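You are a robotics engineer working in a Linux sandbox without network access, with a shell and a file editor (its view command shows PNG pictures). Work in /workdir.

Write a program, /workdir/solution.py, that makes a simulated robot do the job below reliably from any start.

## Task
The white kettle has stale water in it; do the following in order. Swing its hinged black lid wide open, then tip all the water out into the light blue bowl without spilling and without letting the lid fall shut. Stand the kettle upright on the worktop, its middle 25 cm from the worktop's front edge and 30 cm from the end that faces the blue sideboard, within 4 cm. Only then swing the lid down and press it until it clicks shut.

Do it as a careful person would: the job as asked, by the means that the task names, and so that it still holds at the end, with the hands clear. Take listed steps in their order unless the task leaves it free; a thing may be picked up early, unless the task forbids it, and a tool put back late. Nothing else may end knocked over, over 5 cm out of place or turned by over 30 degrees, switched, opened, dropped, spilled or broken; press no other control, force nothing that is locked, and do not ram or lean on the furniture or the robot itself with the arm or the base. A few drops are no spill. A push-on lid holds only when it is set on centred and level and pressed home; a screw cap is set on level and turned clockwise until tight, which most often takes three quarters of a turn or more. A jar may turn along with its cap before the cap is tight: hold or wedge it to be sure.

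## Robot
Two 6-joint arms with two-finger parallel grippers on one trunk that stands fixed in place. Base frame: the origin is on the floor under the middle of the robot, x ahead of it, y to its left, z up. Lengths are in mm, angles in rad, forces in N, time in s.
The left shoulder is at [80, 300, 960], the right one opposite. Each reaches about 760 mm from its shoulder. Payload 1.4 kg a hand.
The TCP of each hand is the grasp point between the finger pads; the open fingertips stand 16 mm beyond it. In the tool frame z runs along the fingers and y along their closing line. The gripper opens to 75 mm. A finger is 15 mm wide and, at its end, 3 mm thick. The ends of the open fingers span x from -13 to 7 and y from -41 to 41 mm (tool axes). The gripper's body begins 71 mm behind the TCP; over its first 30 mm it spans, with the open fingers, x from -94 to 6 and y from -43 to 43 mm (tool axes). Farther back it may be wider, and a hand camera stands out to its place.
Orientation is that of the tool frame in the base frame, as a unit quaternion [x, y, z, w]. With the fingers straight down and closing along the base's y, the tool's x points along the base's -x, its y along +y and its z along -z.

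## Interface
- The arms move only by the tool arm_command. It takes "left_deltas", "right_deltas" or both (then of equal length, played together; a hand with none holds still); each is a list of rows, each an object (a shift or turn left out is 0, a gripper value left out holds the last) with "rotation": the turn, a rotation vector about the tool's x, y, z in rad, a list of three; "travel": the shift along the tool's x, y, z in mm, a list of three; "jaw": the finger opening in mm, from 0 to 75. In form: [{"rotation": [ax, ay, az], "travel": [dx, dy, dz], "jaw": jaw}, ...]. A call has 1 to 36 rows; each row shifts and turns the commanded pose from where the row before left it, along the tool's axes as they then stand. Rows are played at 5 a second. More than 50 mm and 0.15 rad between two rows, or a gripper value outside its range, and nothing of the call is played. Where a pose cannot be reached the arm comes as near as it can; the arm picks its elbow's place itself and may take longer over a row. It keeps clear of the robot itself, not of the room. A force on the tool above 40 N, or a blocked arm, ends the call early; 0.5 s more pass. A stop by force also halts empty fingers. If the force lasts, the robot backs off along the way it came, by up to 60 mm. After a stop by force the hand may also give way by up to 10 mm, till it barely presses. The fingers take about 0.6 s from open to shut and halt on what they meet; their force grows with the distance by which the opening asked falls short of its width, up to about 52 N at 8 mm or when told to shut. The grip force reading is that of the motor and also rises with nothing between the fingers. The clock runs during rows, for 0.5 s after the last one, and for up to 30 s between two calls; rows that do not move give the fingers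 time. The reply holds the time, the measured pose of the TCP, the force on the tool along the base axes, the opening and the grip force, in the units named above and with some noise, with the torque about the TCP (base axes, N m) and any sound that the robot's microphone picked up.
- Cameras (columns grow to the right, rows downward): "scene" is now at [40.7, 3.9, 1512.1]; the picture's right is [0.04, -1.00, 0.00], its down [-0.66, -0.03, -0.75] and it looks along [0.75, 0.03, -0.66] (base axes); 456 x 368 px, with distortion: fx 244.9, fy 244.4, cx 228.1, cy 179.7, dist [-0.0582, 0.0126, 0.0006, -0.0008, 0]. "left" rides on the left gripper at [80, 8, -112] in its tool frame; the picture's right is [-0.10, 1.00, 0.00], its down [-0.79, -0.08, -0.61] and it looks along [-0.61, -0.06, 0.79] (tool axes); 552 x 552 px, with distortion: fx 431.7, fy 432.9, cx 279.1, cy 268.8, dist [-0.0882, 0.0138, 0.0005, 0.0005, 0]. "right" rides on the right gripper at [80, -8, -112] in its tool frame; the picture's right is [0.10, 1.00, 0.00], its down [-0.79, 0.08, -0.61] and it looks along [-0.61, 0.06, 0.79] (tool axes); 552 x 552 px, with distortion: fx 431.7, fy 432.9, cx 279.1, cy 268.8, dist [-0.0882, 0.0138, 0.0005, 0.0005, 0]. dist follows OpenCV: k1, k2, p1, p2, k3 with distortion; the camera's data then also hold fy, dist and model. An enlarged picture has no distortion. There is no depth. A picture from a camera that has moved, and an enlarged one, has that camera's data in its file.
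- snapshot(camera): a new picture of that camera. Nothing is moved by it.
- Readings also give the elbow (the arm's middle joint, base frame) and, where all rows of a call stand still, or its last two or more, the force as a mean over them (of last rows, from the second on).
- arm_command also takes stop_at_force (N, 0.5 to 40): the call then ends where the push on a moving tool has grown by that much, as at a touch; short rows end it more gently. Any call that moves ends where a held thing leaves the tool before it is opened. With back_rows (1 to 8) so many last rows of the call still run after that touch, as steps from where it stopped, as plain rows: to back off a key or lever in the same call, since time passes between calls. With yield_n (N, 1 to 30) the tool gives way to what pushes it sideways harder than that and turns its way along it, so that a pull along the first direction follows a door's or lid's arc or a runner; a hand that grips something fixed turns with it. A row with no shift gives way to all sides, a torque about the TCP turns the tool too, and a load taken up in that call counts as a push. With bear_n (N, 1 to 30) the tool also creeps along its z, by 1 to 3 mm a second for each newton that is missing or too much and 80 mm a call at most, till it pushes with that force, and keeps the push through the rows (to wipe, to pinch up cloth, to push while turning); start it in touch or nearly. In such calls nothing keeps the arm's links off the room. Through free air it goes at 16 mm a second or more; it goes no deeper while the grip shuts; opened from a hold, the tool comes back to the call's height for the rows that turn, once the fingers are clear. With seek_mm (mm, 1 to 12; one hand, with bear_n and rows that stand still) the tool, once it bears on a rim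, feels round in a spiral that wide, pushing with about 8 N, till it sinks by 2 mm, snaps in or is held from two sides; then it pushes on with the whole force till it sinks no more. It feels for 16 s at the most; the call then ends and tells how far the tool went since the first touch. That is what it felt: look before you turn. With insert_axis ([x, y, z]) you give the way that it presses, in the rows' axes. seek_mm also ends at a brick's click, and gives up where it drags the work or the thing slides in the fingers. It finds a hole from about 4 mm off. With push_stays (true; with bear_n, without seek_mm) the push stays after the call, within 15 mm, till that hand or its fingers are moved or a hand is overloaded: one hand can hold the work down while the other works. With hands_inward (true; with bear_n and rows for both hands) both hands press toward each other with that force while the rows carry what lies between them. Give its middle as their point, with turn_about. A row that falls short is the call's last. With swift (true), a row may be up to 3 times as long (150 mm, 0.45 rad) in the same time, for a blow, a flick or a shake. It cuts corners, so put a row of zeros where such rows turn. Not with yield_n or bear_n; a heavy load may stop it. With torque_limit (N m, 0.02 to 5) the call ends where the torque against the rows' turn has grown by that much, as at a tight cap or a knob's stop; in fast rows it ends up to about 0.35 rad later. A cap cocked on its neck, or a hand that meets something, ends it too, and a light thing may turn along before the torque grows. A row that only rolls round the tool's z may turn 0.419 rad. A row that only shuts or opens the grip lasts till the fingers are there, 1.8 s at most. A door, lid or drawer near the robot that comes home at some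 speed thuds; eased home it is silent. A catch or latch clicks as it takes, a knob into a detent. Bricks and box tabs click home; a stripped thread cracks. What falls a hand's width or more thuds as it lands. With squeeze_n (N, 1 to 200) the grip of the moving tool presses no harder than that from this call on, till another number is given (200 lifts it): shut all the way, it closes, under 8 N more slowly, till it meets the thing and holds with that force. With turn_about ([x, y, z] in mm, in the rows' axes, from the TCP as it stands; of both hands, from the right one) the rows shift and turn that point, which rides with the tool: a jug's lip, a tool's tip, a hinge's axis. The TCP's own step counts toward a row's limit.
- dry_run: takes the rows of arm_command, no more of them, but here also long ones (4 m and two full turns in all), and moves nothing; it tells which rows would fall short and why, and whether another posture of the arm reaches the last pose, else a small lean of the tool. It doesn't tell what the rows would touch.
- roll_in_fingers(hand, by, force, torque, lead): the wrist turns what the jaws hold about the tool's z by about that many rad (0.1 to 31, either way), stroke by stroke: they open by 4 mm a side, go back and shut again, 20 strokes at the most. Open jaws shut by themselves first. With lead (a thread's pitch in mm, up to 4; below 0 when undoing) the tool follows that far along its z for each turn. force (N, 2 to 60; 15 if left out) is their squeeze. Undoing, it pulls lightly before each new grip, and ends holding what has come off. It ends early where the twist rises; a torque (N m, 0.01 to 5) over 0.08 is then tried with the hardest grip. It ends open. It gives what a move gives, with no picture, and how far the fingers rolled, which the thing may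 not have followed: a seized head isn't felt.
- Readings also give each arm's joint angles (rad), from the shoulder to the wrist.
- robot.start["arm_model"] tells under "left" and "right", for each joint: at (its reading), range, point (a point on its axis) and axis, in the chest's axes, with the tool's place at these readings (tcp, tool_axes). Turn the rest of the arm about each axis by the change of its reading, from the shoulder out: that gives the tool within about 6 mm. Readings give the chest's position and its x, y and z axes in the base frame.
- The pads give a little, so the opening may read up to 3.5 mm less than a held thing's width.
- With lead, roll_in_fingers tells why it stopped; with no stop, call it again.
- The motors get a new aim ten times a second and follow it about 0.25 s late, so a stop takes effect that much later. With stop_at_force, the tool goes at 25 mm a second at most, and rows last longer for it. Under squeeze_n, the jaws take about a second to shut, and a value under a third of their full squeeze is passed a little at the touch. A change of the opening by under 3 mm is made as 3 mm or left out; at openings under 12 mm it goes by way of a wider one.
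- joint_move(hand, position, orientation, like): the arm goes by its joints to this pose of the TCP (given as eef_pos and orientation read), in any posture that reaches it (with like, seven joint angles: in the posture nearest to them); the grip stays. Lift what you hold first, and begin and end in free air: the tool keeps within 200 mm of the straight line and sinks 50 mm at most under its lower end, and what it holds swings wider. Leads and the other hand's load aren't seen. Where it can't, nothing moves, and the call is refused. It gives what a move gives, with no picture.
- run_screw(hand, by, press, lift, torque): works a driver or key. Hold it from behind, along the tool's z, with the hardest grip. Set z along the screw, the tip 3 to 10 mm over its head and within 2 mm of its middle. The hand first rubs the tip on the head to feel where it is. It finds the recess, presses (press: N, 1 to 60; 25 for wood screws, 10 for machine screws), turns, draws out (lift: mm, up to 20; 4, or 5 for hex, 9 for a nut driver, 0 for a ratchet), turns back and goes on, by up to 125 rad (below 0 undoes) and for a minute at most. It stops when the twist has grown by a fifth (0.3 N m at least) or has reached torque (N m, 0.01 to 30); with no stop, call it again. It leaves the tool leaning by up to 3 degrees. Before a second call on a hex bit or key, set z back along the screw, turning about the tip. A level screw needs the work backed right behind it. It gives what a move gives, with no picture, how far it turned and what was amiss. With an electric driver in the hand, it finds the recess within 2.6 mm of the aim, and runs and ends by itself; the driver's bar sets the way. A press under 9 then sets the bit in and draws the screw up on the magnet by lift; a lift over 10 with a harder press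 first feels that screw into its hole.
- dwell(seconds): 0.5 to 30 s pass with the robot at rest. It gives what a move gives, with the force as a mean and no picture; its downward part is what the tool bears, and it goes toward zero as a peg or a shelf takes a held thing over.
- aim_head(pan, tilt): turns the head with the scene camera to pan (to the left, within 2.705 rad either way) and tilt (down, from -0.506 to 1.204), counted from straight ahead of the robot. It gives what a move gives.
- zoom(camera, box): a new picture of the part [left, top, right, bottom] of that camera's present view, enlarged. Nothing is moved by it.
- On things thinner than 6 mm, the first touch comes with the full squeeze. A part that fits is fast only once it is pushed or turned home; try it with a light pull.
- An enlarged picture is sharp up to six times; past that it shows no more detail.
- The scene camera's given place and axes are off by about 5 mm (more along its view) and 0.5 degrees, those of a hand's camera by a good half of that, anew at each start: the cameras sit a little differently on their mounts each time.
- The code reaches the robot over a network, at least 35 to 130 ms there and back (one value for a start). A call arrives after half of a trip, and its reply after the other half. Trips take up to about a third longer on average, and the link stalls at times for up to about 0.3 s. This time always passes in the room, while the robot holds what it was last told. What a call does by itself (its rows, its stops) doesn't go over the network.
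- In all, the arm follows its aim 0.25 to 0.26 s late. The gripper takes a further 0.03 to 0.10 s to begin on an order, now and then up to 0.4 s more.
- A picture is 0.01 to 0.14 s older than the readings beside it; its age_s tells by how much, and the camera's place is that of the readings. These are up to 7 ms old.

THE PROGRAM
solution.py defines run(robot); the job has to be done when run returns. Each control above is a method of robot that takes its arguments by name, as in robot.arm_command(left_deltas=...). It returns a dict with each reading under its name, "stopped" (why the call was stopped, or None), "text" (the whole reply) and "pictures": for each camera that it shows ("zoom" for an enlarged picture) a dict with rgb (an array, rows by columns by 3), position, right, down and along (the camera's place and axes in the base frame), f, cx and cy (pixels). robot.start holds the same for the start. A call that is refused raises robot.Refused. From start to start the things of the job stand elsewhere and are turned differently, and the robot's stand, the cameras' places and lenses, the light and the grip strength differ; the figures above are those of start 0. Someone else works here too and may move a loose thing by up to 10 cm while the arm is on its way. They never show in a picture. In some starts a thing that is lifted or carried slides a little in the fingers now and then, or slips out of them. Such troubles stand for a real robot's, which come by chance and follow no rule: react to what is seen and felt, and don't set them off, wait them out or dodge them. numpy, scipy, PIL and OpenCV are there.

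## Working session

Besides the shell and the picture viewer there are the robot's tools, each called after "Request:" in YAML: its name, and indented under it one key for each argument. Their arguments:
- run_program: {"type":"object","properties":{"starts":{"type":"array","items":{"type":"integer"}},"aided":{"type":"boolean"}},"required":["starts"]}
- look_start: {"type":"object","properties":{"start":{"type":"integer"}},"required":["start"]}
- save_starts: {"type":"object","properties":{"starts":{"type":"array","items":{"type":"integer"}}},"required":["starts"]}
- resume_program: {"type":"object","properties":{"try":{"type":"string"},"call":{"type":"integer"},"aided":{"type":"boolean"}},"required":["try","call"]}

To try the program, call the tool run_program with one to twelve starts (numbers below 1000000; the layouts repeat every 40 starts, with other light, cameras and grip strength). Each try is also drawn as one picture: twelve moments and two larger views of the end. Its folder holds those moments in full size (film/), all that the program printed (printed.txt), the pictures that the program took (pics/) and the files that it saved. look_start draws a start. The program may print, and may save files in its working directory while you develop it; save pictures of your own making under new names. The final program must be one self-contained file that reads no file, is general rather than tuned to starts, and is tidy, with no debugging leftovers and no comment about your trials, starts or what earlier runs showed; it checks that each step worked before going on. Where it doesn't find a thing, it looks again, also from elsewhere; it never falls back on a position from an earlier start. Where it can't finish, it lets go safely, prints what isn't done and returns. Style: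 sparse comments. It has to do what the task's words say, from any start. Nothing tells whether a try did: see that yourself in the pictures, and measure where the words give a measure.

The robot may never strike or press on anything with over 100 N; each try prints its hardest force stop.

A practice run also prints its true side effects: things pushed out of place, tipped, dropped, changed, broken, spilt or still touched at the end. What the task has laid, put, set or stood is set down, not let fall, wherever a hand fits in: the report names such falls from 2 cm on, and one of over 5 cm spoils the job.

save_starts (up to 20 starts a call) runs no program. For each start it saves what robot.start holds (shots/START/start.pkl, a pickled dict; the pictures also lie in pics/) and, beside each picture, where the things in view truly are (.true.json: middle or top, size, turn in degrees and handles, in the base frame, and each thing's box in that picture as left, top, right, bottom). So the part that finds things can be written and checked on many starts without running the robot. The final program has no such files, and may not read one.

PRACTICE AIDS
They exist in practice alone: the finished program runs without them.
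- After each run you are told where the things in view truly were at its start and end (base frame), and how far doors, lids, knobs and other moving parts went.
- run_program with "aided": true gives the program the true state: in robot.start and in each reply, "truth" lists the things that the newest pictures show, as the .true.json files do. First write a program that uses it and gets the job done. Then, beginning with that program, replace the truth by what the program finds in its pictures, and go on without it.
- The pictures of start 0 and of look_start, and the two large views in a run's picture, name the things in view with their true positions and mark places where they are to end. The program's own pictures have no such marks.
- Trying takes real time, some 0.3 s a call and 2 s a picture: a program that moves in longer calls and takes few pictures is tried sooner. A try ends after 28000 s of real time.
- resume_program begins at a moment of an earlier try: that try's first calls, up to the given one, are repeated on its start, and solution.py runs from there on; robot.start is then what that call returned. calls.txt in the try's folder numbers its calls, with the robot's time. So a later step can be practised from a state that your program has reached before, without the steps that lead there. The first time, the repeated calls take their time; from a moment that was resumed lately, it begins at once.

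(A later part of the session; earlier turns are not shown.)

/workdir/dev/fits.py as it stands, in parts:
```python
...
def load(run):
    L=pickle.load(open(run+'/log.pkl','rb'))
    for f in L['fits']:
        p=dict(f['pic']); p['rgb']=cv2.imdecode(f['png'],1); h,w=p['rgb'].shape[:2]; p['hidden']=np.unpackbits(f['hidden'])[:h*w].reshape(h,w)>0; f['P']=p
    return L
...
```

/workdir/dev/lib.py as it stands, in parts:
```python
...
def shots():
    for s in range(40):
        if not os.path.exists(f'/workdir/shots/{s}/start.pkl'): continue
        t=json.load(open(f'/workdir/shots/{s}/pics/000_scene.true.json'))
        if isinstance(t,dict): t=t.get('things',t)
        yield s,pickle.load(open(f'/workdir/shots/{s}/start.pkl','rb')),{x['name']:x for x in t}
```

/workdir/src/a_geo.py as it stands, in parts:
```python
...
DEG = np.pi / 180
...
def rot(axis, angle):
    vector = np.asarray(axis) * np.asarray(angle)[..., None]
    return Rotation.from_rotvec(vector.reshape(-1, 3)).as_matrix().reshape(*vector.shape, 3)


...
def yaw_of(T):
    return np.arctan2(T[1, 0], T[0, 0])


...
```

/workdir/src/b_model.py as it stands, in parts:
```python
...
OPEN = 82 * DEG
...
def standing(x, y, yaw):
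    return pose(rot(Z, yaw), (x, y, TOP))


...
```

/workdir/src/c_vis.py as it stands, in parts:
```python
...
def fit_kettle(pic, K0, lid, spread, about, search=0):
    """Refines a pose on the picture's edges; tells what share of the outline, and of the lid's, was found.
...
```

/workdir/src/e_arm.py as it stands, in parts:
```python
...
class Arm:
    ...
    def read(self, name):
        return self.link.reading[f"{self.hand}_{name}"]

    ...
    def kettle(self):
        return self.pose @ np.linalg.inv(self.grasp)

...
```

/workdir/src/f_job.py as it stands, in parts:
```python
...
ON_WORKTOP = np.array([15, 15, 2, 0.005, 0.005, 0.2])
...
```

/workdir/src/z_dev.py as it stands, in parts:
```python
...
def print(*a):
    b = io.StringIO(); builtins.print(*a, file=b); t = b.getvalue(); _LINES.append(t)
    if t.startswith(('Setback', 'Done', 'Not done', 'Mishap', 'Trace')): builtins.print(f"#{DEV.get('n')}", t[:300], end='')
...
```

```bash
cd /workdir; cat src/f_job.py src/z_dev.py; cat /tmp/q8.py; cat dev/fits.py
```

```text
# ---------------------------------------------------------------- the job

VIEWS = ((-0.12, 0.72), (0.3, 0.78), (-0.5, 0.78), (0.1, 0.6))
NEAR_GOAL = 30.0
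ON_WORKTOP = np.array([15, 15, 2, 0.005, 0.005, 0.2])
IN_HAND = np.array([7, 7, 7, 0.08, 0.08, 0.08])
BY_READING = np.array([20, 20, 20, 0.07, 0.07, 0.07])
GRIP = BAR + 25 * Z
SLIPS = [pose(R, GRIP - R @ GRIP) for R in [rot(axis, angle * DEG) for axis, angles in
                                          ((Z, (9, -9, 18, -18, 28, -28)), (Y, (-8, -16)), (X, (8, -8, 16, -16, 26, -26)))
                                          for angle in angles]] + [pose(p=-d * Z) for d in (15, 30)]


class Job:
    def __init__(self, robot):
        self.link = Link(robot)
        self.arms = {hand: Arm(self.link, hand) for hand in SIDE}
        self.scene = self.overview = self.view = self.corner = None
        self.emptied = self.latched = False
        self.tried = []  # the hand's poses in all holds since the last step that worked

    # -- looking

    def without_robot(self, pic):
        pic = dict(pic)
        for arm in self.arms.values():
            centres, radii = arm_balls(arm.hand, arm.pose)
            hide(pic, centres, radii + 4)
        return pic

    def turn_head(self, view):
        if view != self.view:
            self.link("aim_head", pan=view[0], tilt=view[1])
        self.view = view
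        self.overview = self.without_robot(self.link("snapshot", camera="scene")["pictures"]["scene"])

    def close_up(self, point, size):
        height, width = self.overview["rgb"].shape[:2]
        depth = (point - self.overview["position"]) @ self.overview["along"]
        half = np.minimum(self.overview["f"] * size / depth * np.array([1.24, 1]), [width / 2, height / 2])
        middle = np.clip(project(self.overview, point), half, [width, height] - half)
        box = np.r_[middle - half, middle + half].round().astype(int).tolist()
        return self.without_robot(self.link("zoom", camera="scene", box=box)["pictures"]["zoom"])

    def places(self):
        return move(self.corner, flat_grid(range(40, 420, 8), range(-950, -30, 8)) - TOP * Z)

    def find_kettle(self):
        """The standing kettle's pose and its lid's angle (the lid rests only shut or wide open), or None."""
        for spot in kettle_spots(self.overview, self.places()):
            pic = self.close_up(spot + 140 * Z, 200)
            share, _, K = best_fit(fit_kettle(pic, K, lid, ON_WORKTOP, K[:3, 3]) for K, lid in guess_kettle(pic, spot)[:5])
            if share > 0.5:
                raised = fit_kettle(pic, K, OPEN, ON_WORKTOP, K[:3, 3]).lid_share > 0.25
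                return standing(*K[:2, 3], yaw_of(K)), OPEN * raised
        return None

    def look(self):
        """Finds the worktop, the bowl and the kettle, if need be with the head turned elsewhere."""
        bowl = kettle = None
        for view in VIEWS:
            self.turn_head(view)
            if self.corner is None:
                corner, score = find_worktop(self.overview)
                if score < 0.3:
                    continue
                self.corner = corner
            if bowl is None:
                place, score = find_bowl(self.overview, self.places())
                bowl = place if score > 0.3 else None
            kettle = kettle or self.find_kettle()
            if bowl is not None and kettle:
                self.scene = Scene(self.corner, bowl, *kettle, list(self.tried))
                if view != VIEWS[0]:
                    self.turn_head(VIEWS[0])
                return
        raise Setback("the worktop, the bowl or the upright kettle is not to be seen")

    def watch(self, arm, spread=IN_HAND, search=15):
        """Sees how the kettle sits in the hand and whether its lid has fallen; tells if it was seen."""
        K, lid, tcp = arm.kettle, self.scene.lid, arm.pose[:3, 3]
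        pic = self.close_up(move(K, 130 * Z + 20 * X), 220)
        fit = fit_kettle(pic, K, lid, spread, tcp, search)
        if lid and fit.lid_share < 0.25:
            fallen = fit_kettle(pic, K, 0, spread, tcp, search)
            if fallen.share > max(fit.share + 0.1, 0.5):
                fit, self.scene.lid = fallen, 0
        if fit.share < 0.55 and spread is IN_HAND:
            fit = best_fit([fit] + [fit_kettle(pic, K @ slip, self.scene.lid, IN_HAND, tcp, search) for slip in SLIPS])
        if fit.share > 0.4:
            arm.hold(fit.kettle)
        return fit.share > 0.4

    def watch_bowl(self, arm):
        """Sees where the bowl is now, beside or under the held kettle; tells if it was seen."""
        pic = self.close_up(self.scene.bowl + 40 * Z, 240)
        hide(pic, move(arm.kettle, KETTLE_BALLS[:, :3]), KETTLE_BALLS[:, 3] + 14)
        place, score = find_bowl(pic, flat_grid(*(np.arange(-160, 161, 8) + c for c in self.scene.bowl[:2])))
        if score > 0.25:
            self.scene.bowl = place
        return score > 0.25

    def sight(self, arm, K, *doubts):
        """The standing kettle's pose as the arm reads it, by the hand's camera and a guess."""
        self.link("snapshot", camera=arm.hand)
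        pic, knob = arm.picture(), move(K, KNOB)
        ray = unit(knob - pic["position"])
        for doubt in doubts:
            fit = best_fit(fit_kettle(pic, shifted(K, ray * doubt * off), self.scene.lid, BY_READING * doubt, knob, int(51 * doubt))
                           for off in (0, -14, 14))
            if fit.share > 0.45:
                return fit.kettle
        raise Setback("the kettle does not show where it was expected")

    # -- taking and leaving

    def travel(self, arm, T, jaw=None):
        for stage in self.scene.plan_travel(arm.hand, arm.aim, T) if self.scene else [T]:
            arm.glide(by_joints(arm.hand, arm.aim, stage), pace=1.6, jaw=jaw, trim=np.zeros(6))

    def take(self, arm, grasp, squeeze=200, above=0.0):
        """Closes in by the hand's camera and grips; gives the kettle's pose for this arm's readings."""
        far, near = STAND_OFFS
        seen = self.scene.kettle
        self.tried.append(seen @ grasp)
        self.travel(arm, backed(seen @ grasp, far), jaw=75)
        K = self.sight(arm, seen, 1)
        arm.way_in = far - near
        for _ in range(3):
            arm.go(backed(K @ grasp, near) @ pose(p=-above / 2 * X))
            K, before = self.sight(arm, K, 0.45, 1), K
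            if gap(K @ grasp, before @ grasp)[0] < 12:
                break
        if gap(K, seen)[1] > 12 * DEG:
            raise Setback("the kettle has been turned")
        # A wrist that is askew of its reading sees the way to go askew as well.
        axes, target, tcp = blend(K, seen, 0.7)[:3, :3], K @ grasp, arm.pose[:3, 3]
        target[:3, 3] = tcp + axes @ K[:3, :3].T @ (target[:3, 3] - tcp)
        arm.way_in = far
        arm.go(target @ pose(p=(-above, 0, -45)), jaw=JAW, pace=0.7)
        arm.go(target, pace=0.4, trim=arm.corrected(0.9)[1])
        if gap(arm.pose, arm.aim)[0] > 14:
            raise Setback("the fingers met something on their way in")
        arm.jaws(0, squeeze_n=squeeze)
        if not arm.holds():
            raise Setback("the fingers missed their hold")
        return pose(axes, target[:3, 3] - axes @ grasp[:3, 3])

    def take_knob(self, arm, grasp, squeeze):
        """Comes down to the knob at a slant, so low as to brush the lid; after a miss at another height."""
        lower = (4, 7, 1, 10)[len(self.tried) % 4] - 3 * bool(self.scene.lid)
        return self.take(arm, swing(self.scene.lid) @ grasp @ pose(p=lower * X), squeeze, above=6 + max(lower, 0))

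    def withdraw(self, arm):
        """Stands down what the hand carries, lets go and parks the arm out of the view."""
        if gap(arm.aim, arm.park)[0] < 1:
            return
        if arm.grasp is not None and arm.holds():
            self.stand_down(arm, self.scene.plan_set_down(arm.hand, arm.grasp))
        if arm.read("gripper_width") < JAW - 8:
            arm.let_go()
        way_out, arm.way_in = arm.way_in, 0
        if way_out:
            arm.go(backed(arm.aim, way_out))
        elif arm.aim[2, 2] < -0.9:
            arm.go(pose(pointing(0, 70 * DEG), arm_foot(arm.hand) + (190, -30 * SIDE[arm.hand], 90)), pace=2)
        self.travel(arm, arm.park)
        arm.step()

    def take_up(self, arm, grasp):
        self.take(arm, grasp)
        arm.hold(self.scene.kettle)
        if not self.watch(arm, ON_WORKTOP, 30):
            arm.let_go()
            raise Setback("the kettle is not to be seen in the hand")
        K = self.scene.kettle = standing(*arm.kettle[:2, 3], yaw_of(arm.kettle))
        arm.bear(straight(arm.aim, shifted(arm.aim, LOW / 2 * Z)), load=0.95 if self.emptied else 1.1)
        self.bring(arm, shifted(K, LOW * Z), pace=0.25)
        self.watch(arm)

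    def bring(self, arm, K, pace=1.0, point=np.zeros(3)):
        """Moves the held kettle straight to a pose."""
        arm.carry(straight(arm.aimed_kettle, K, point), pace)

    def ferry(self, arm, K):
        """Moves the held kettle a long way, and sees on the way how it sits in the hand."""
        way = straight(arm.aimed_kettle, K)
        legs = int(length_of(way) / 12) + 1
        for leg in range(legs):
            if leg:
                self.watch(arm)
            self.bring(arm, way((leg + 1) / legs))

    def stand_down(self, arm, K):
        """Brings the held kettle over a stand, above the bowl if it is high, and lowers it onto it."""
        if arm.kettle[2, 3] > TOP + 2.5 * LOW:
            self.ferry(arm, self.scene.over(arm.hand, K, arm.grasp))
        for height in (LOW + 5, LOW / 2):
            self.watch(arm)
            self.bring(arm, shifted(K, height * Z), pace=0.6)
        self.watch(arm)
        arm.bear(straight(arm.aim, shifted(K, -2 * Z) @ arm.grasp), pace=0.5, load=0.0)
        self.scene.kettle = K
        arm.let_go()

    # -- the steps

    def twist(self, hand, grasp, route):
        """One stroke that turns and slides the kettle on the worktop, held by its knob."""
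        arm = self.arms[hand]
        top, held = move(self.take_knob(arm, grasp, 200), KNOB[2] * Z), arm.aim
        steps = np.c_[route[:, :3, 3] - route[0, :3, 3], np.unwrap([yaw_of(T) for T in route]) - yaw_of(route[0])]

        def stroke(u):
            *shift, turn = (np.interp(u, np.linspace(0, 1, len(steps)), column) for column in steps.T)
            return pose(rot(Z, turn), top + shift - rot(Z, turn) @ top) @ held

        arm.glide(stroke, pace=0.8)
        self.scene.kettle = route[-1]
        arm.let_go()

    def carry(self, *stands):
        hand, grasp, K = self.scene.plan_carry(*stands)
        self.latched = False
        self.take_up(self.arms[hand], grasp)
        self.stand_down(self.arms[hand], K)

    def make_ready(self):
        """Turns or moves the kettle till its lid and its handle are in easy reach."""
        stroke = not self.scene.lid and self.scene.plan_twist()
        if stroke:
            self.twist(*stroke)
        else:
            self.carry(*self.scene.handier_stands())

    def swing_lid(self, *angles):
        """Takes the lid by its knob and swings it to one angle after the other; gives the arm, still holding."""
        hand, grasp, _ = LID_GRASPS[np.argmax(self.scene.lid_marks(self.scene.kettle))]
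        arm, angles = self.arms[hand], (self.scene.lid, *angles)
        K = self.take_knob(arm, grasp, 25)
        held = np.linalg.inv(K @ swing(angles[0])) @ arm.aim
        for start, end in zip(angles, angles[1:]):
            arm.clicked = False
            arm.glide(lambda u: K @ swing(start + (end - start) * u) @ held, pace=0.8)
            if not arm.holds():
                raise Setback("the knob has slipped from the fingers")
            self.scene.lid = np.clip(end, 0, OPEN)
        return arm

    def open_lid(self):
        self.swing_lid(OPEN + 7 * DEG).let_go()

    def shut_lid(self):
        arm = self.swing_lid(2 * DEG) if self.scene.lid else self.swing_lid(25 * DEG, 2 * DEG)
        arm.load_at = np.zeros(3)
        for press in (0.3, 0.5):
            arm.go(arm.aim, load=-press)
            if arm.clicked:
                break
        self.latched = arm.clicked
        arm.let_go()
        if not self.latched:
            raise Setback("the lid did not click")

    def tip(self, arm, bowl, stance, to, pace):
        """Tips the held kettle from one stance to the next, and early on takes off what it is out of its pose."""
        first = pouring(bowl, stance)
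        onto = straight(arm.aimed_kettle, first, LIP)
        arm.carry(lambda u: onto(min(3 * u, 1)) @ np.linalg.inv(first) @ pouring(bowl, stance + (to - stance) * u), pace)
        return to

    def tip_out(self, arm):
        """Empties the kettle and tips it back; tips it back at once where the bowl has moved away."""
        scene, bowl, stages = self.scene, self.scene.bowl, range(len(TILTS))
        stance, _ = scene.plan_stance(bowl, arm.grasp, np.array([wrap(yaw_of(arm.kettle) + np.pi), 0, 40, 0]), stages)
        self.ferry(arm, pouring(bowl, stance))
        try:
            for i in stages[1:]:
                dry = TILTS[i] < 65 * DEG
                if not self.watch(arm) and dry:
                    raise Setback("the kettle is not to be seen in the hand")
                if not scene.lid:
                    raise Setback("the lid has fallen shut")
                if TILTS[i] < 90 * DEG and not self.watch_bowl(arm) and dry:
                    raise Setback("the bowl is not to be seen")
                if np.linalg.norm(scene.bowl - bowl) > 20:
                    return
                to, mark = scene.plan_stance(bowl, arm.grasp, stance, stages[i:])
                if mark < -0.1:
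                    raise Setback("the arm cannot tip the kettle further with this hold")
                stance = self.tip(arm, bowl, stance, to, 0.7 if dry else 0.4)
            time.sleep(4)
            self.watch(arm)
            self.emptied = tilt_of(arm.kettle) > 102 * DEG
        finally:
            back = [i for i in (7, 4, 2, 0) if TILTS[i] < stance[3]]
            while back and arm.holds():
                stance = self.tip(arm, bowl, stance, scene.plan_stance(bowl, arm.grasp, stance, back)[0], 0.8)
                self.watch(arm)
                back.pop(0)

    def pour(self):
        arm, scene = self.arms["right"], self.scene
        self.take_up(arm, POUR_GRASP)
        self.bring(arm, scene.over("right", scene.kettle, arm.grasp))
        for _ in range(3):
            self.watch(arm)
            self.tip_out(arm)
            if self.emptied:
                break
        self.stand_down(arm, scene.plan_set_down("right", arm.grasp))

    def next_step(self):
        """The step that is due by what was last seen, or None when all is done."""
        scene = self.scene
        if not self.emptied:
            if scene.ready_mark(scene.kettle) < 0.35:
                return self.make_ready
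            return self.pour if scene.lid else self.open_lid
        if self.latched and not scene.lid and scene.off_goal(scene.kettle) < NEAR_GOAL + 5:
            return None
        if scene.off_goal(scene.kettle) > NEAR_GOAL or scene.lid_marks(scene.kettle).max() < 0:
            return lambda: self.carry(*scene.goal_stands())
        return self.shut_lid


def run(robot):
    job, setbacks = Job(robot), 0
    for _ in range(24):
        try:
            for arm in job.arms.values():
                job.withdraw(arm)
            if setbacks > 7:
                break
            job.look()
            step = job.next_step()
            if step is None:
                print("Done: the kettle is empty, stands on its place, and its lid has clicked shut.")
                return
            step()
            job.tried.clear()
        except Setback as setback:
            setbacks += 1
            print(f"Setback: {setback}.")
    print("Not done:", "standing the kettle on its place and shutting the lid." if job.emptied else
          "emptying the kettle, standing it on its place and shutting the lid.")


# ---------------------------------------------------------------- development logging
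import pickle, traceback
np.set_printoptions(precision=2, suppress=True, linewidth=200)
import builtins, io
_LINES = []
def print(*a):
    b = io.StringIO(); builtins.print(*a, file=b); t = b.getvalue(); _LINES.append(t)
    if t.startswith(('Setback', 'Done', 'Not done', 'Mishap', 'Trace')): builtins.print(f"#{DEV.get('n')}", t[:300], end='')
DEV = dict(truth={}, fits=[], job=None, moves=[])
def _trueK():
    tr = DEV['truth']
    if 'kettle' not in tr or 'kettle lid' not in tr: return None
    k = tr['kettle']; l = tr['kettle lid']
    if k['tilt'] == 0 and k['centre'][2] < 1010:
        R = rot(Z, np.radians(k['yaw'])); c = (np.array(k['centre']) - 28 * R[:, 0] + np.array(l['pivot']) - 58 * R[:, 0]) / 2; c[2] = 910
        return pose(R, c)
    A = np.array([[28, 0, 98.], [58, 0, 199], [58, 100, 199], [121.7, 0, 113]]); B = np.array([k['centre'], l['pivot'], np.array(l['pivot']) + 100 * unit(np.array(l['axis'])), k['handles'][0]], float)
    R = Rotation.align_vectors(B - B.mean(0), A - A.mean(0))[0].as_matrix()
    return pose(R, B.mean(0) - R @ A.mean(0))
def _k(K): return f"({K[0,3]:.0f},{K[1,3]:.0f},{K[2,3]-TOP:.0f} y{yaw_of(K)/DEG:.0f} t{tilt_of(K)/DEG:.0f})"
def _e(A, B, p): return f"{(move(A,p)-move(B,p)).round().astype(int)}{np.degrees(Rotation.from_matrix(A[:3,:3]@B[:3,:3].T).as_rotvec()).round().astype(int)}"
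_call = Link.__call__
def _link(self, control, **a):
    r = _call(self, control, **a); DEV['n'] = DEV.get('n', 0) + 1
    for t in r.get('truth', []): DEV['truth'][t['name']] = t
    if control in ('arm_command', 'joint_move'):
        h = a.get('hand') or ('left' if 'left_deltas' in a else 'right'); arm = DEV['job'].arms[h]
        extra = [l for l in r['text'].split('\n') if not l.startswith(('left_', 'right_', 'chest', 'head', 'clock', 'left joints', 'right joints', 'stops so'))]
        cmd = arm.bent() if control == 'joint_move' else arm.command; lag = gap(arm.pose, cmd)[0]
        DEV['moves'].append(dict(h=h, aim=arm.aim, cmd=cmd, pose=arm.pose, load=arm.load, load_at=arm.load_at, F=r[h + '_force'], stop=r['stopped']))
        if control == 'joint_move' and 'true' not in extra and DEV['truth'] and arm.grasp is not None:
            K = _trueK(); G = np.linalg.inv(K) @ arm.pose; z = G[:3, 2]; g = -K[2, :3]
            extra.append(f"| z{K[2,3]-TOP:.0f} t{tilt_of(K)/DEG:.0f} ln{np.degrees(np.arctan2(g[1],-g[0])):.0f} lid{DEV['truth']['kettle lid']['now']} b{np.degrees(np.arctan2(z[1],z[0]))%360-90:.0f} p{-np.degrees(np.arcsin(z[2])):.0f}")
        print(f"   #{DEV['n']} t{r['clock']:.0f} {h[0]} {len(a.get(h + '_deltas', []))}r p{arm.pose[:3,3].round().astype(int)} e{_e(arm.pose, arm.aim, np.zeros(3))} ld{arm.load:.2f} lag{lag:.0f} F{np.round(r[h+'_force']).astype(int)} w{r[h+'_gripper_width']} g{r[h+'_grip_force']:.0f}", *[x[:200] for x in extra])
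    return r
Link.__call__ = _link
_fit = fit_kettle
def fit_kettle(pic, K0, lid0, spread, about, search=0):
    F = _fit(pic, K0, lid0, spread, about, search); K, lid, share = F.kettle, lid0, F.share
    rec = dict(K0=K0, lid0=lid0, spread=spread, about=about, search=search, K=K, lid=lid, share=share, lid_share=F.lid_share)
    if not DEV['fits'] or DEV['fits'][-1]['src'] is not pic['rgb']:
        small = {k: v for k, v in pic.items() if k not in ('rgb', 'hidden')}
        DEV['fits'].append(dict(src=pic['rgb'], pic=small, png=cv2.imencode('.jpg', pic['rgb'], [1, 96])[1], hidden=np.packbits(pic['hidden']), true=_trueK(), truth=dict(DEV['truth']), n=DEV['n'], tries=[]))
    DEV['fits'][-1]['tries'].append(rec)
    return F
for _name in ('find_worktop', 'find_bowl'):
    def _w(*a, _f=globals()[_name], _name=_name):
        r = _f(*a); p = r[0] if r[0].ndim == 1 else r[0][:3, 3]
        print(f"  {_name} {p[:2].round()} score {r[1]:.2f}", DEV['truth'].get('bowl', {}).get('centre', '') if _name == 'find_bowl' else round(yaw_of(r[0]) / DEG, 1)); return r
    globals()[_name] = _w
def _after(name, self, a):
    T = _trueK(); lid = DEV['truth'].get('kettle lid', {}).get('now')
    shares = sorted((round(float(t['share']), 2) for t in DEV['fits'][-1]['tries']), reverse=True)[:3] if DEV['fits'] else ''
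    if name == 'look':
        s = self.scene; print(f"LOOK K{_k(s.kettle)} lid {s.lid/DEG:.0f} shares {shares} goal {s.goal[:2].round()} off {s.off_goal(s.kettle):.0f} ready {s.ready_mark(s.kettle):.2f}", f"| true {_k(T)} lid {lid}" if T is not None else '')
    if name == 'sight':
        print(f"  sight shares {shares} moved {_e(DEV['r'], a[1], KNOB)}")
    if name == 'watch':
        arm = a[0]; t = DEV['fits'][-1]['tries']; K = arm.kettle
        print(f"  watch K{_k(K)} lip-bowl {(move(K,LIP)-self.scene.bowl).round()} shares {shares} ls {t[0]['lid_share']:.2f} moved {_e(K, t[0]['K0'], LIP)}", f"| true {_k(T)} err {_e(K, T, LIP)} lid {lid}" if T is not None else '')
for _name in ('look', 'watch', 'sight', 'twist', 'carry', 'open_lid', 'shut_lid', 'pour', 'stand_down', 'take_up'):
    def _w(self, *a, _f=getattr(Job, _name), _name=_name, **k):
        if _name not in ('look', 'watch', 'sight'): print(_name.upper(), *[_k(x) for x in a if isinstance(x, np.ndarray) and x.shape == (4, 4) and _name == 'stand_down'], (a[0] + _k(a[2][-1])) if _name == 'twist' else '')
        r = DEV['r'] = _f(self, *a, **k); _after(_name, self, a); return r
    setattr(Job, _name, _w)
_plan_stance = Scene.plan_stance
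def _pp(self, *a):
    r = _plan_stance(self, *a); print('  stance', (r[0] / [DEG, DEG, 1, DEG]).round(), 'mark %.2f' % r[1]); return r
Scene.plan_stance = _pp
_init = Job.__init__
def _i(self, robot):
    _init(self, robot); DEV['job'] = self
Job.__init__ = _i
_run = run
def run(robot):
    try: _run(robot)
    except Exception: print(traceback.format_exc()); traceback.print_exc()
    open('dev.txt', 'w').write(''.join(_LINES))
    for f in DEV['fits']: f.pop('src')
    pickle.dump(dict(fits=DEV['fits'], moves=DEV['moves']), open('log.pkl', 'wb'))
exec(open('/workdir/dev/fits.py').read().split("if __name__")[0])
ims=[]
for r,i in (('033_start1030',35),('033_start1008',9)):
    f=load('/workdir/runs/'+r)['fits'][i]; P=f['P']; t=f['tries'][-1]; K=t['K']
    for lid in (OPEN,):
        pts,_,_,names=outline(K,lid,P['position']); print({n:int((names==n).sum()) for n in set(names)})
        im=canvas(P,4,r); draw(im,P,K,lid); ims.append(im[0:800,600:1400])
sheet(ims,2,800)
exec(open('/workdir/dev/lib.py').read())
def load(run):
    L=pickle.load(open(run+'/log.pkl','rb'))
    for f in L['fits']:
        p=dict(f['pic']); p['rgb']=cv2.imdecode(f['png'],1); h,w=p['rgb'].shape[:2]; p['hidden']=np.unpackbits(f['hidden'])[:h*w].reshape(h,w)>0; f['P']=p
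    return L
if __name__=='__main__':
    ims=[]
    for a in sys.argv[3:]:
        run,idx=a.split(':'); L=load(glob.glob('/workdir/runs/'+run+'*')[0])
        for i in idx.split(','):
            f=L['fits'][int(i)]; t=max(f['tries'],key=lambda t:t['share'])
            im=canvas(f['P'],2,f"{run} {i} n{f['n']} {t['share']:.2f} lid{t['lid']/DEG:.0f}"); draw(im,f['P'],t['K'],t['lid']); ims.append(im)
            print(run,i,f['n'],[(round(t['share'],2),round(t['lid0']/DEG),round(t['lid']/DEG),round(yaw_of(t['K'])/DEG)) for t in f['tries']],f['truth'].get('kettle lid',{}).get('now'))
    sheet(ims,int(sys.argv[1]),int(sys.argv[2]))
```

```bash
cd /workdir; cat dev/lib.py; cat dev/plancheck.py; cat dev/sum.sh; ls runs | tail -40; python3 /tmp/q8.py
```

```text
import pickle,sys,json,glob,os
for f in sorted(glob.glob('/workdir/src/[a-y]_*.py')): exec(compile(open(f).read(),f,'exec'))
np.set_printoptions(precision=3,suppress=True,linewidth=200)
def sheet(ims,cols,w=456,out='/workdir/view/a.png'):
    ims=[cv2.resize(i,(w,int(i.shape[0]*w/i.shape[1])),interpolation=cv2.INTER_AREA if i.shape[1]>w else cv2.INTER_CUBIC) for i in ims]
    while len(ims)%cols: ims.append(ims[0]*0)
    rows=[]
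    for r in range(len(ims)//cols):
        g=ims[r*cols:r*cols+cols]; h=max(i.shape[0] for i in g)
        rows.append(np.hstack([np.pad(i,((0,h-i.shape[0]),(0,0),(0,0))) for i in g]))
    cv2.imwrite(out,np.vstack(rows))
def trueK(tr):
    tr=tr if isinstance(tr,dict) else {t['name']:t for t in tr}
    k=tr['kettle']; l=tr['kettle lid']
    if k['tilt']==0 and k['centre'][2]<1010:
        R=rot(Z,np.radians(k['yaw'])); c=(np.array(k['centre'])-28*R[:,0]+np.array(l['pivot'])-58*R[:,0])/2; c[2]=910
        return pose(R,c)
    A=np.array([[28,0,98.],[58,0,199],[58,100,199],[121.7,0,113]]); B=np.array([k['centre'],l['pivot'],np.array(l['pivot'])+100*unit(np.array(l['axis'])),k['handles'][0]],float)
    R=Rotation.align_vectors(B-B.mean(0),A-A.mean(0))[0].as_matrix()
    return pose(R,B.mean(0)-R@A.mean(0))
def canvas(pic,sc=2,tag=''):
    im=(255*(pic['rgb'][:,:,::-1]/255.)**0.7).astype(np.uint8)
    if 'hidden' in pic: im[pic['hidden'],2]=np.minimum(255,im[pic['hidden'],2].astype(int)+60)
    im=cv2.resize(im,None,fx=sc,fy=sc,interpolation=cv2.INTER_CUBIC); cv2.putText(im,str(tag),(5,25),0,.4*sc,(0,0,255),2); return im
def dots(im,pic,pts,col=(0,255,0)):
    sc=im.shape[1]/pic['rgb'].shape[1]
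    for u,v in project(pic,pts):
        if abs(u)<2000 and abs(v)<2000: cv2.circle(im,(int(((u+.5)*sc-.5)*8),int(((v+.5)*sc-.5)*8)),10,col,-1,cv2.LINE_AA,3)
    return im
def draw(im,pic,K,lid,col=(0,255,0)):
    return dots(im,pic,move(K,np.vstack([outline(K,lid,pic['position'])[0],[LIP]])),col)
def readT(r,h): return pose(Rotation.from_quat(r[h+'_orientation']).as_matrix(),r[h+'_eef_pos'])
def shots():
    for s in range(40):
        if not os.path.exists(f'/workdir/shots/{s}/start.pkl'): continue
        t=json.load(open(f'/workdir/shots/{s}/pics/000_scene.true.json'))
        if isinstance(t,dict): t=t.get('things',t)
        yield s,pickle.load(open(f'/workdir/shots/{s}/start.pkl','rb')),{x['name']:x for x in t}
exec(open('/workdir/dev/lib.py').read())
L=pickle.load(open('/workdir/dev/layouts.pkl','rb'))
fix={2:450,3:450,8:450,20:450,25:450,28:450,31:450,33:450,36:450,38:400}
def show(K): return f"({K[0,3]:.0f},{K[1,3]:.0f},{yaw_of(K)/DEG:.0f})"
def way(sc,h,A,B,g):
    Ks=samples(straight(A,B)); return min(sc.room(move(Ks,KETTLE_BALLS[:,:3]),KETTLE_BALLS[:,3],False).min(),sc.arm_mark(h,Ks@g,weight_in(g)).min())
for s,l in L.items():
    W=pose(p=(430 if l['W'][0,3]<455 else 480, fix.get(s,round((l['W'][1,3]-5)/50)*50),TOP))
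    sc=Scene(W,np.r_[l['B'][:2],TOP],l['K'],0.0,[]); t0=time.time(); out=f"{s} K{show(sc.kettle)} B{l['B'][:2]} g{sc.goal[:2]} |"
    for i in range(5):
        m=sc.ready_mark(sc.kettle)
        if m>0.35: break
        p=sc.plan_twist()
        if p: h,g,route=p; sc.kettle=route[-1]; out+=f" {h[0]}{len(route)}->{show(sc.kettle)} c{sc.stand_mark(route).min():.1f}"
        else: h,g,K=sc.plan_carry(*sc.handier_stands()); out+=f" CARRY {h[0]}{show(K)} w{way(sc,h,shifted(sc.kettle,LOW*Z),shifted(K,LOW*Z),g):.1f}"; sc.kettle=K
    out+=f" ready {m:.1f} lid#{np.argmax(sc.lid_marks(sc.kettle))} |"; sc.lid=OPEN
    g=POUR_GRASP; H=sc.over('right',sc.kettle,g); st=np.array([wrap(yaw_of(H)+np.pi),0,40,0]); S=[];M=[]
    for i in range(10):
        st,m=sc.plan_stance(sc.bowl,g,st,range(i,10)); S.append(st); M.append(m)
    S=np.array(S); P=pouring(sc.bowl,S[0]); rm=sc.room(move(pouring(sc.bowl,S),KETTLE_BALLS[:,:3]),KETTLE_BALLS[:,3]).min()
    out+=f" w{way(sc,'right',shifted(sc.kettle,LOW*Z),H,g):.1f} w{way(sc,'right',H,P,g):.1f} pour h{(S[::3,0]/DEG).round().astype(int)} l{(S[3::2,1]/DEG).round().astype(int)} a{S[::3,2].astype(int)} m{min(M):.2f} r{rm:.1f} |"
    sc.kettle=sc.plan_set_down('right',g); H=sc.over('right',sc.kettle,g)
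    out+=f" w{way(sc,'right',P,H,g):.1f} w{way(sc,'right',shifted(sc.kettle,LOW*Z),H,g):.1f} down {show(sc.kettle)} off {sc.off_goal(sc.kettle):.0f} m{sc.lift_mark('right',sc.kettle,g):.1f}"
    if sc.off_goal(sc.kettle)>25:
        h,g,K=sc.plan_carry(*sc.goal_stands()); w=way(sc,h,shifted(sc.kettle,LOW*Z),shifted(K,LOW*Z),g); sc.kettle=K; out+=f" {h[0]} {show(K)} off {sc.off_goal(sc.kettle):.0f} w{w:.1f}"
    print(out,f"lid {sc.lid_marks(sc.kettle).max():.1f} t{time.time()-t0:.1f}")
#!/bin/sh
# sum.sh RUN : steps of all starts of a run
for d in /workdir/runs/$1_*; do echo "== $(basename $d)"; grep -E 'Setback|Done|Not done|Trace|^LOOK|^[A-Z_]+ ' $d/dev.txt | grep -v -E '^TAKE_UP|^Done' | sed 's/shares \[\([0-9.]*\)[^]]*\]/sh \1/; s/ t0)/)/g; s/,0 y/ y/g; s/goal \[[^]]*\] //' | cut -c1-130; grep '| z' $d/dev.txt | sed 's/.*| //' | python3 -c "
import sys,re
R=[dict(re.findall(r'([a-z]+)(-?[0-9.]+)',l)) for l in sys.stdin]
P=[r for r in R if float(r['t'])>20]
if P: print('  pour: max tilt',max(float(r['t']) for r in P),'min lid',min(float(r['lid']) for r in P),'beta',P[0]['b'],'->',P[-1]['b'],'pitch',P[0]['p'],'->',P[-1]['p'],'lean at 75..95',[r['ln'] for r in P if 75<=float(r['t'])<=95][::6])
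"; done
023_start0
024_start13
025_start0
025_start13
026_start0
027_start0
028_start0
028_start13
028_start3
029_start0
030_start0
030_start1
030_start10
030_start3
031_start16
031_start20
031_start25
031_start26
031_start35
031_start7
032_start20
032_start26
032_start42
032_start44
032_start49
032_start76
032_start78
032_start79
033_start1008
033_start1012
033_start1015
033_start1019
033_start1022
033_start1024
033_start1027
033_start1028
033_start1029
033_start1030
033_start1031
033_start1032
{np.str_('handle'): 91, np.str_('lid'): 73, np.str_('seam'): 24, np.str_('knob'): 20, np.str_('ring'): 44}
{np.str_('handle'): 95, np.str_('lid'): 73, np.str_('seam'): 23, np.str_('knob'): 12, np.str_('ring'): 40}
```

View /workdir/view/a.png

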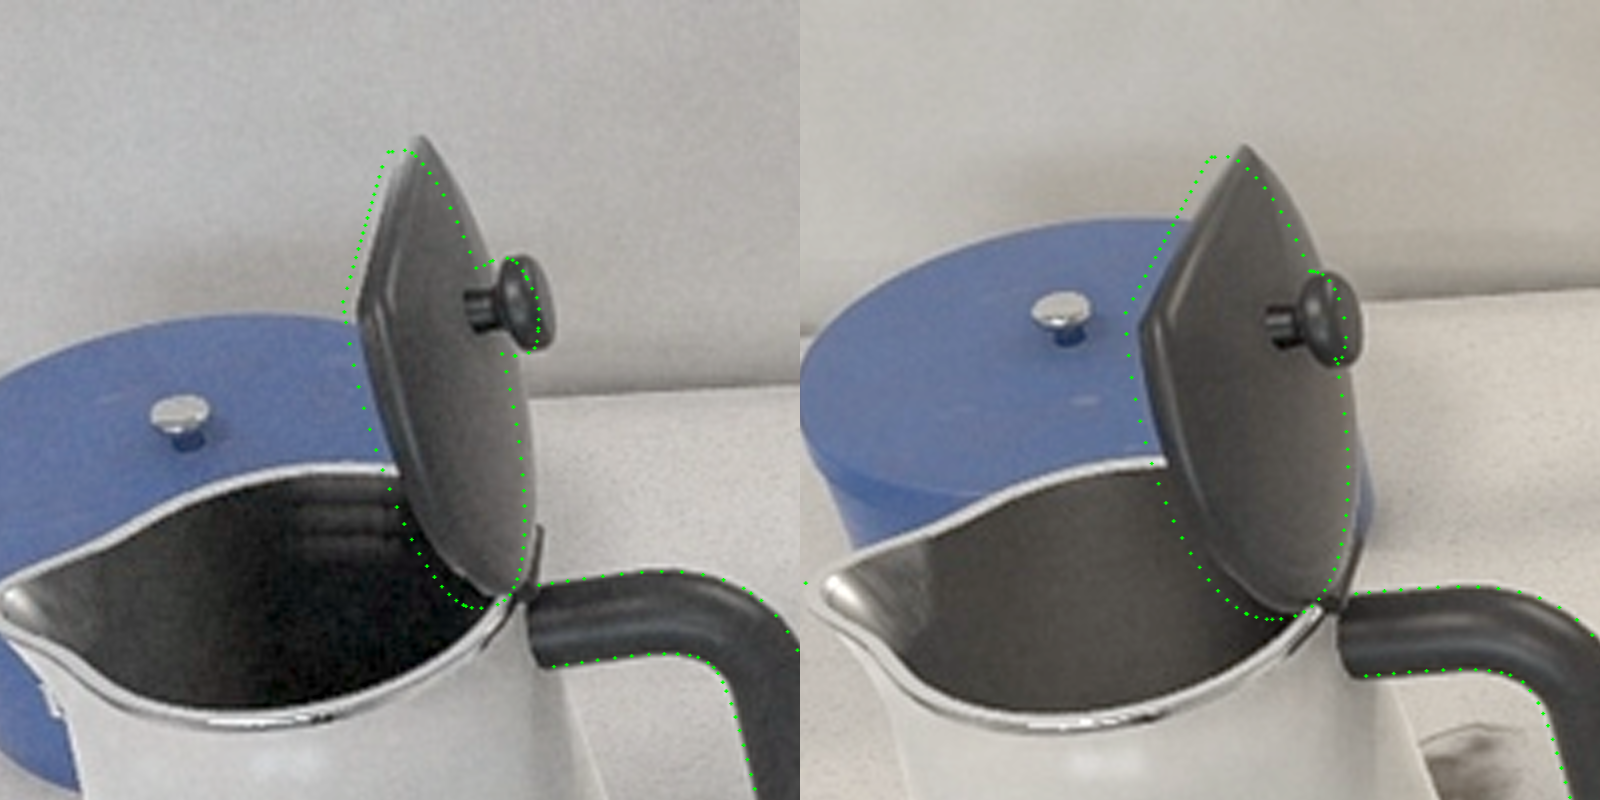

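```bash
cd /workdir; ls runs/033_start1008 runs/033_start1030; grep -E '^LOOK|Setback|^OPEN|^POUR' runs/033_start1008/dev.txt | head -20; cat runs/033_start1008/*.json 2>/dev/null | head -30; ls runs/033_start1008/film
```

```text
runs/033_start1008:
calls.txt
dev.txt
film
film.png
log.pkl
pics
printed.txt
solution.py

runs/033_start1030:
calls.txt
dev.txt
film
film.png
log.pkl
pics
printed.txt
solution.py
LOOK K(649,193,0 y80 t0) lid 0 shares [0.8, 0.6, 0.6] goal [731. 171.] off 91 ready -7.54 
LOOK K(629,200,0 y-3 t0) lid 0 shares [0.77, 0.64, 0.63] goal [731. 171.] off 105 ready -1.34 
LOOK K(617,187,0 y-95 t0) lid 0 shares [0.85, 0.85, 0.62] goal [731. 171.] off 116 ready 0.87 
OPEN_LID 
LOOK K(619,187,0 y-97 t0) lid 0 shares [0.7, 0.69, 0.62] goal [731. 171.] off 116 ready 0.87 
OPEN_LID 
Setback: the kettle does not show where it was expected.
LOOK K(619,187,0 y-97 t0) lid 0 shares [0.7, 0.69, 0.62] goal [731. 171.] off 116 ready 0.87 
OPEN_LID 
Setback: the kettle does not show where it was expected.
LOOK K(619,187,0 y-97 t0) lid 0 shares [0.69, 0.69, 0.62] goal [731. 171.] off 116 ready 0.87 
OPEN_LID 
Setback: the kettle does not show where it was expected.
LOOK K(619,187,0 y-97 t0) lid 0 shares [0.7, 0.7, 0.63] goal [731. 171.] off 116 ready 0.66 
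OPEN_LID 
Setback: the kettle does not show where it was expected.
LOOK K(619,187,0 y-97 t0) lid 0 shares [0.7, 0.7, 0.63] goal [731. 171.] off 116 ready 0.65 
OPEN_LID 
Setback: the kettle does not show where it was expected.
LOOK K(619,187,0 y-97 t0) lid 0 shares [0.7, 0.7, 0.62] goal [731. 171.] off 116 ready 0.54 
00_0s.png
01_24s.png
02_43s.png
03_71s.png
04_93s.png
05_116s.png
06_133s.png
07_156s.png
08_180s.png
09_213s.png
10_230s.png
11_271s.png
```

```bash
cd /workdir; cat > /tmp/q9.py <<'E'
exec(open('/workdir/dev/fits.py').read().split("if __name__")[0])
for r,i in (('033_start1030',35),('033_start1008',9)):
    f=load('/workdir/runs/'+r)['fits'][i]; P=f['P']
    for t in f['tries']: print(r,round(t['share'],2),round(t['lid_share'],2),round(t['lid']/DEG),t['K0'][:2,3].round(),round(yaw_of(t['K0'])/DEG),'->',t['K'][:3,3].round(1),round(yaw_of(t['K'])/DEG,1))
    K=f['tries'][-1]['K']
    for dy in (-30,-20,-10,0,10,20,30):
        K0=standing(*K[:2,3],yaw_of(K)+dy*DEG); F=fit_kettle(P,K0,OPEN,ON_WORKTOP,K0[:3,3],12); print('  ',dy,round(F.share,2),round(F.lid_share,2),F.kettle[:3,3].round(1),round(yaw_of(F.kettle)/DEG,1))
E
python3 /tmp/q9.py
```

```text
033_start1030 0.6 0.13 0 [630. 166.] -90 -> [634.2 166.3 910.3] -91.0
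033_start1030 0.59 0.1 82 [630. 166.] -90 -> [634.4 165.7 910.2] -90.8
033_start1030 0.45 0.27 0 [630. 166.] -15 -> [634.3 167.2 910.2] -16.8
033_start1030 0.6 0.13 0 [630. 166.] -75 -> [634.1 166.4 910.3] -90.8
033_start1030 0.36 0.06 0 [630. 166.] 45 -> [634.3 167.  910.1] 44.9
033_start1030 0.59 0.12 82 [634. 166.] -91 -> [634.2 165.7 910.3] -90.8
   -30 0.29 0.16 [634.5 167.4 910. ] -127.2
   -20 0.59 0.1 [634.6 165.6 910.2] -91.0
   -10 0.59 0.11 [634.6 165.5 910.1] -90.9
   0 0.59 0.12 [634.5 165.6 910.1] -90.8
   10 0.58 0.11 [634.4 165.5 910. ] -90.6
   20 0.58 0.09 [634.2 165.4 909.8] -90.3
   30 0.34 0.08 [634.3 166.5 910.2] -75.7
033_start1008 0.69 0.28 0 [612. 188.] -90 -> [618.4 186.7 910.2] -96.6
033_start1008 0.62 0.08 82 [612. 184.] -90 -> [618.4 186.6 909.9] -96.3
033_start1008 0.61 0.08 82 [624. 184.] -105 -> [618.7 186.5 909.8] -96.5
033_start1008 0.43 0.2 0 [616. 184.] 0 -> [618.5 187.3 910.1] -2.8
033_start1008 0.7 0.29 0 [624. 184.] -105 -> [618.6 186.7 910.1] -96.8
033_start1008 0.62 0.08 82 [619. 187.] -97 -> [618.5 186.6 909.9] -96.4
   -30 0.28 0.19 [618.5 187.3 910. ] -127.7
   -20 0.32 0.25 [618.4 187.3 910. ] -121.6
   -10 0.61 0.08 [618.6 186.5 909.8] -96.5
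   0 0.62 0.08 [618.5 186.6 909.8] -96.4
   10 0.62 0.08 [618.5 186.7 909.8] -96.3
   20 0.62 0.08 [618.5 186.7 909.7] -96.3
   30 0.27 0.06 [618.5 187.5 909.9] -68.0
```

```bash
cd /workdir; cat > /tmp/q10.py <<'E'
exec(open('/workdir/dev/lib.py').read())
for s,st,t in shots():
    k,l=t['kettle'],t['kettle lid']
    R=rot(Z,np.radians(k['yaw']))
    print(s,k['size'],l.get('size'),(R.T@(np.array(l['pivot'])-l['centre'])).round(),(R.T@(np.array(k['centre'])-l['centre'])).round(),l.get('range'),l['pivot'][2])
print(l)
E
python3 /tmp/q10.py
```

```text
0 [219.0, 156.0, 196.0] None [58. -1.  0.] [  28.   -0. -101.] None 1109.0
1 [219.0, 156.0, 196.0] None [58. -1.  0.] [  28.   -1. -101.] None 1109.0
2 [219.0, 156.0, 196.0] None [58. -1.  0.] [  28.   -1. -101.] None 1109.0
3 [219.0, 156.0, 196.0] None [58. -1.  0.] [  28.   -0. -101.] None 1109.0
4 [219.0, 156.0, 196.0] None [58. -1.  0.] [  28.   -1. -101.] None 1109.0
5 [219.0, 156.0, 196.0] None [59. -1.  0.] [  28.   -1. -101.] None 1109.0
7 [219.0, 156.0, 196.0] None [58. -1.  0.] [  28.   -1. -101.] None 1109.0
8 [219.0, 156.0, 196.0] None [58. -1.  0.] [  29.   -1. -101.] None 1109.0
9 [219.0, 156.0, 196.0] None [58. -0.  0.] [  29.   -0. -101.] None 1109.0
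10 [219.0, 156.0, 196.0] None [58. -0.  0.] [  28.    0. -101.] None 1109.0
11 [219.0, 156.0, 196.0] None [59. -1.  0.] [  29.   -1. -101.] None 1109.0
12 [219.0, 156.0, 196.0] None [57.  0.  0.] [  28.   -0. -101.] None 1109.0
13 [219.0, 156.0, 196.0] None [58. -0.  0.] [  28.   -0. -101.] None 1109.0
14 [219.0, 156.0, 196.0] None [58.  0.  0.] [  28.   -1. -101.] None 1109.0
15 [219.0, 156.0, 196.0] None [58. -0.  0.] [  28.   -0. -101.] None 1109.0
16 [219.0, 156.0, 196.0] None [58. -1.  0.] [  28.   -1. -101.] None 1109.0
17 [219.0, 156.0, 196.0] None [58. -1.  0.] [  28.   -1. -101.] None 1109.0
18 [219.0, 156.0, 196.0] None [58.  0.  0.] [  28.   -0. -101.] None 1109.0
19 [219.0, 156.0, 196.0] None [58. -0.  0.] [  28.   -1. -101.] None 1109.0
20 [219.0, 156.0, 196.0] None [58. -1.  0.] [  29.   -1. -101.] None 1109.0
21 [219.0, 156.0, 196.0] None [59.  0.  0.] [  29.   -0. -101.] None 1109.0
22 [219.0, 156.0, 196.0] None [59. -1.  0.] [  28.   -0. -101.] None 1109.0
23 [219.0, 156.0, 196.0] None [58. -0.  0.] [  28.   -0. -101.] None 1109.0
24 [219.0, 156.0, 196.0] None [58. -1.  0.] [  28.   -1. -101.] None 1109.0
25 [219.0, 156.0, 196.0] None [58. -1.  0.] [  28.   -1. -101.] None 1109.0
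26 [219.0, 156.0, 196.0] None [59. -1.  0.] [  29.    0. -101.] None 1109.0
27 [219.0, 156.0, 196.0] None [58. -1.  0.] [  28.   -1. -101.] None 1109.0
28 [219.0, 156.0, 196.0] None [58. -1.  0.] [  28.   -1. -101.] None 1109.0
29 [219.0, 156.0, 196.0] None [59. -1.  0.] [  29.   -1. -101.] None 1109.0
30 [219.0, 156.0, 196.0] None [58.  0.  0.] [  28.   -0. -101.] None 1109.0
31 [219.0, 156.0, 196.0] None [59. -1.  0.] [  28.   -1. -101.] None 1109.0
32 [219.0, 156.0, 196.0] None [58. -1.  0.] [  28.   -1. -101.] None 1109.0
33 [219.0, 156.0, 196.0] None [59. -0.  0.] [  28.   -0. -101.] None 1109.0
34 [219.0, 156.0, 196.0] None [58.  0.  0.] [  28.   -0. -101.] None 1109.0
35 [219.0, 156.0, 196.0] None [59. -1.  0.] [  28.   -1. -101.] None 1109.0
36 [219.0, 156.0, 196.0] None [58.  0.  0.] [  28.   -0. -101.] None 1109.0
37 [219.0, 156.0, 196.0] None [58. -1.  0.] [  27.    0. -101.] None 1109.0
38 [219.0, 156.0, 196.0] None [58. -1.  0.] [  27.   -1. -101.] None 1109.0
39 [219.0, 156.0, 196.0] None [58. -2.  0.] [  29.   -1. -101.] None 1109.0
{'name': 'kettle lid', 'centre': [640.0, 196.0, 1109.0], 'handles': [[651.0, 184.0, 1132.0]], 'moves': 'turns', 'axis': [-0.78, -0.62, 0.0], 'pivot': [605.0, 242.0, 1109.0], 'now': -0.0, 'shut_open': [0.0, 82.0], 'box': [136, 142, 179, 165]}
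```

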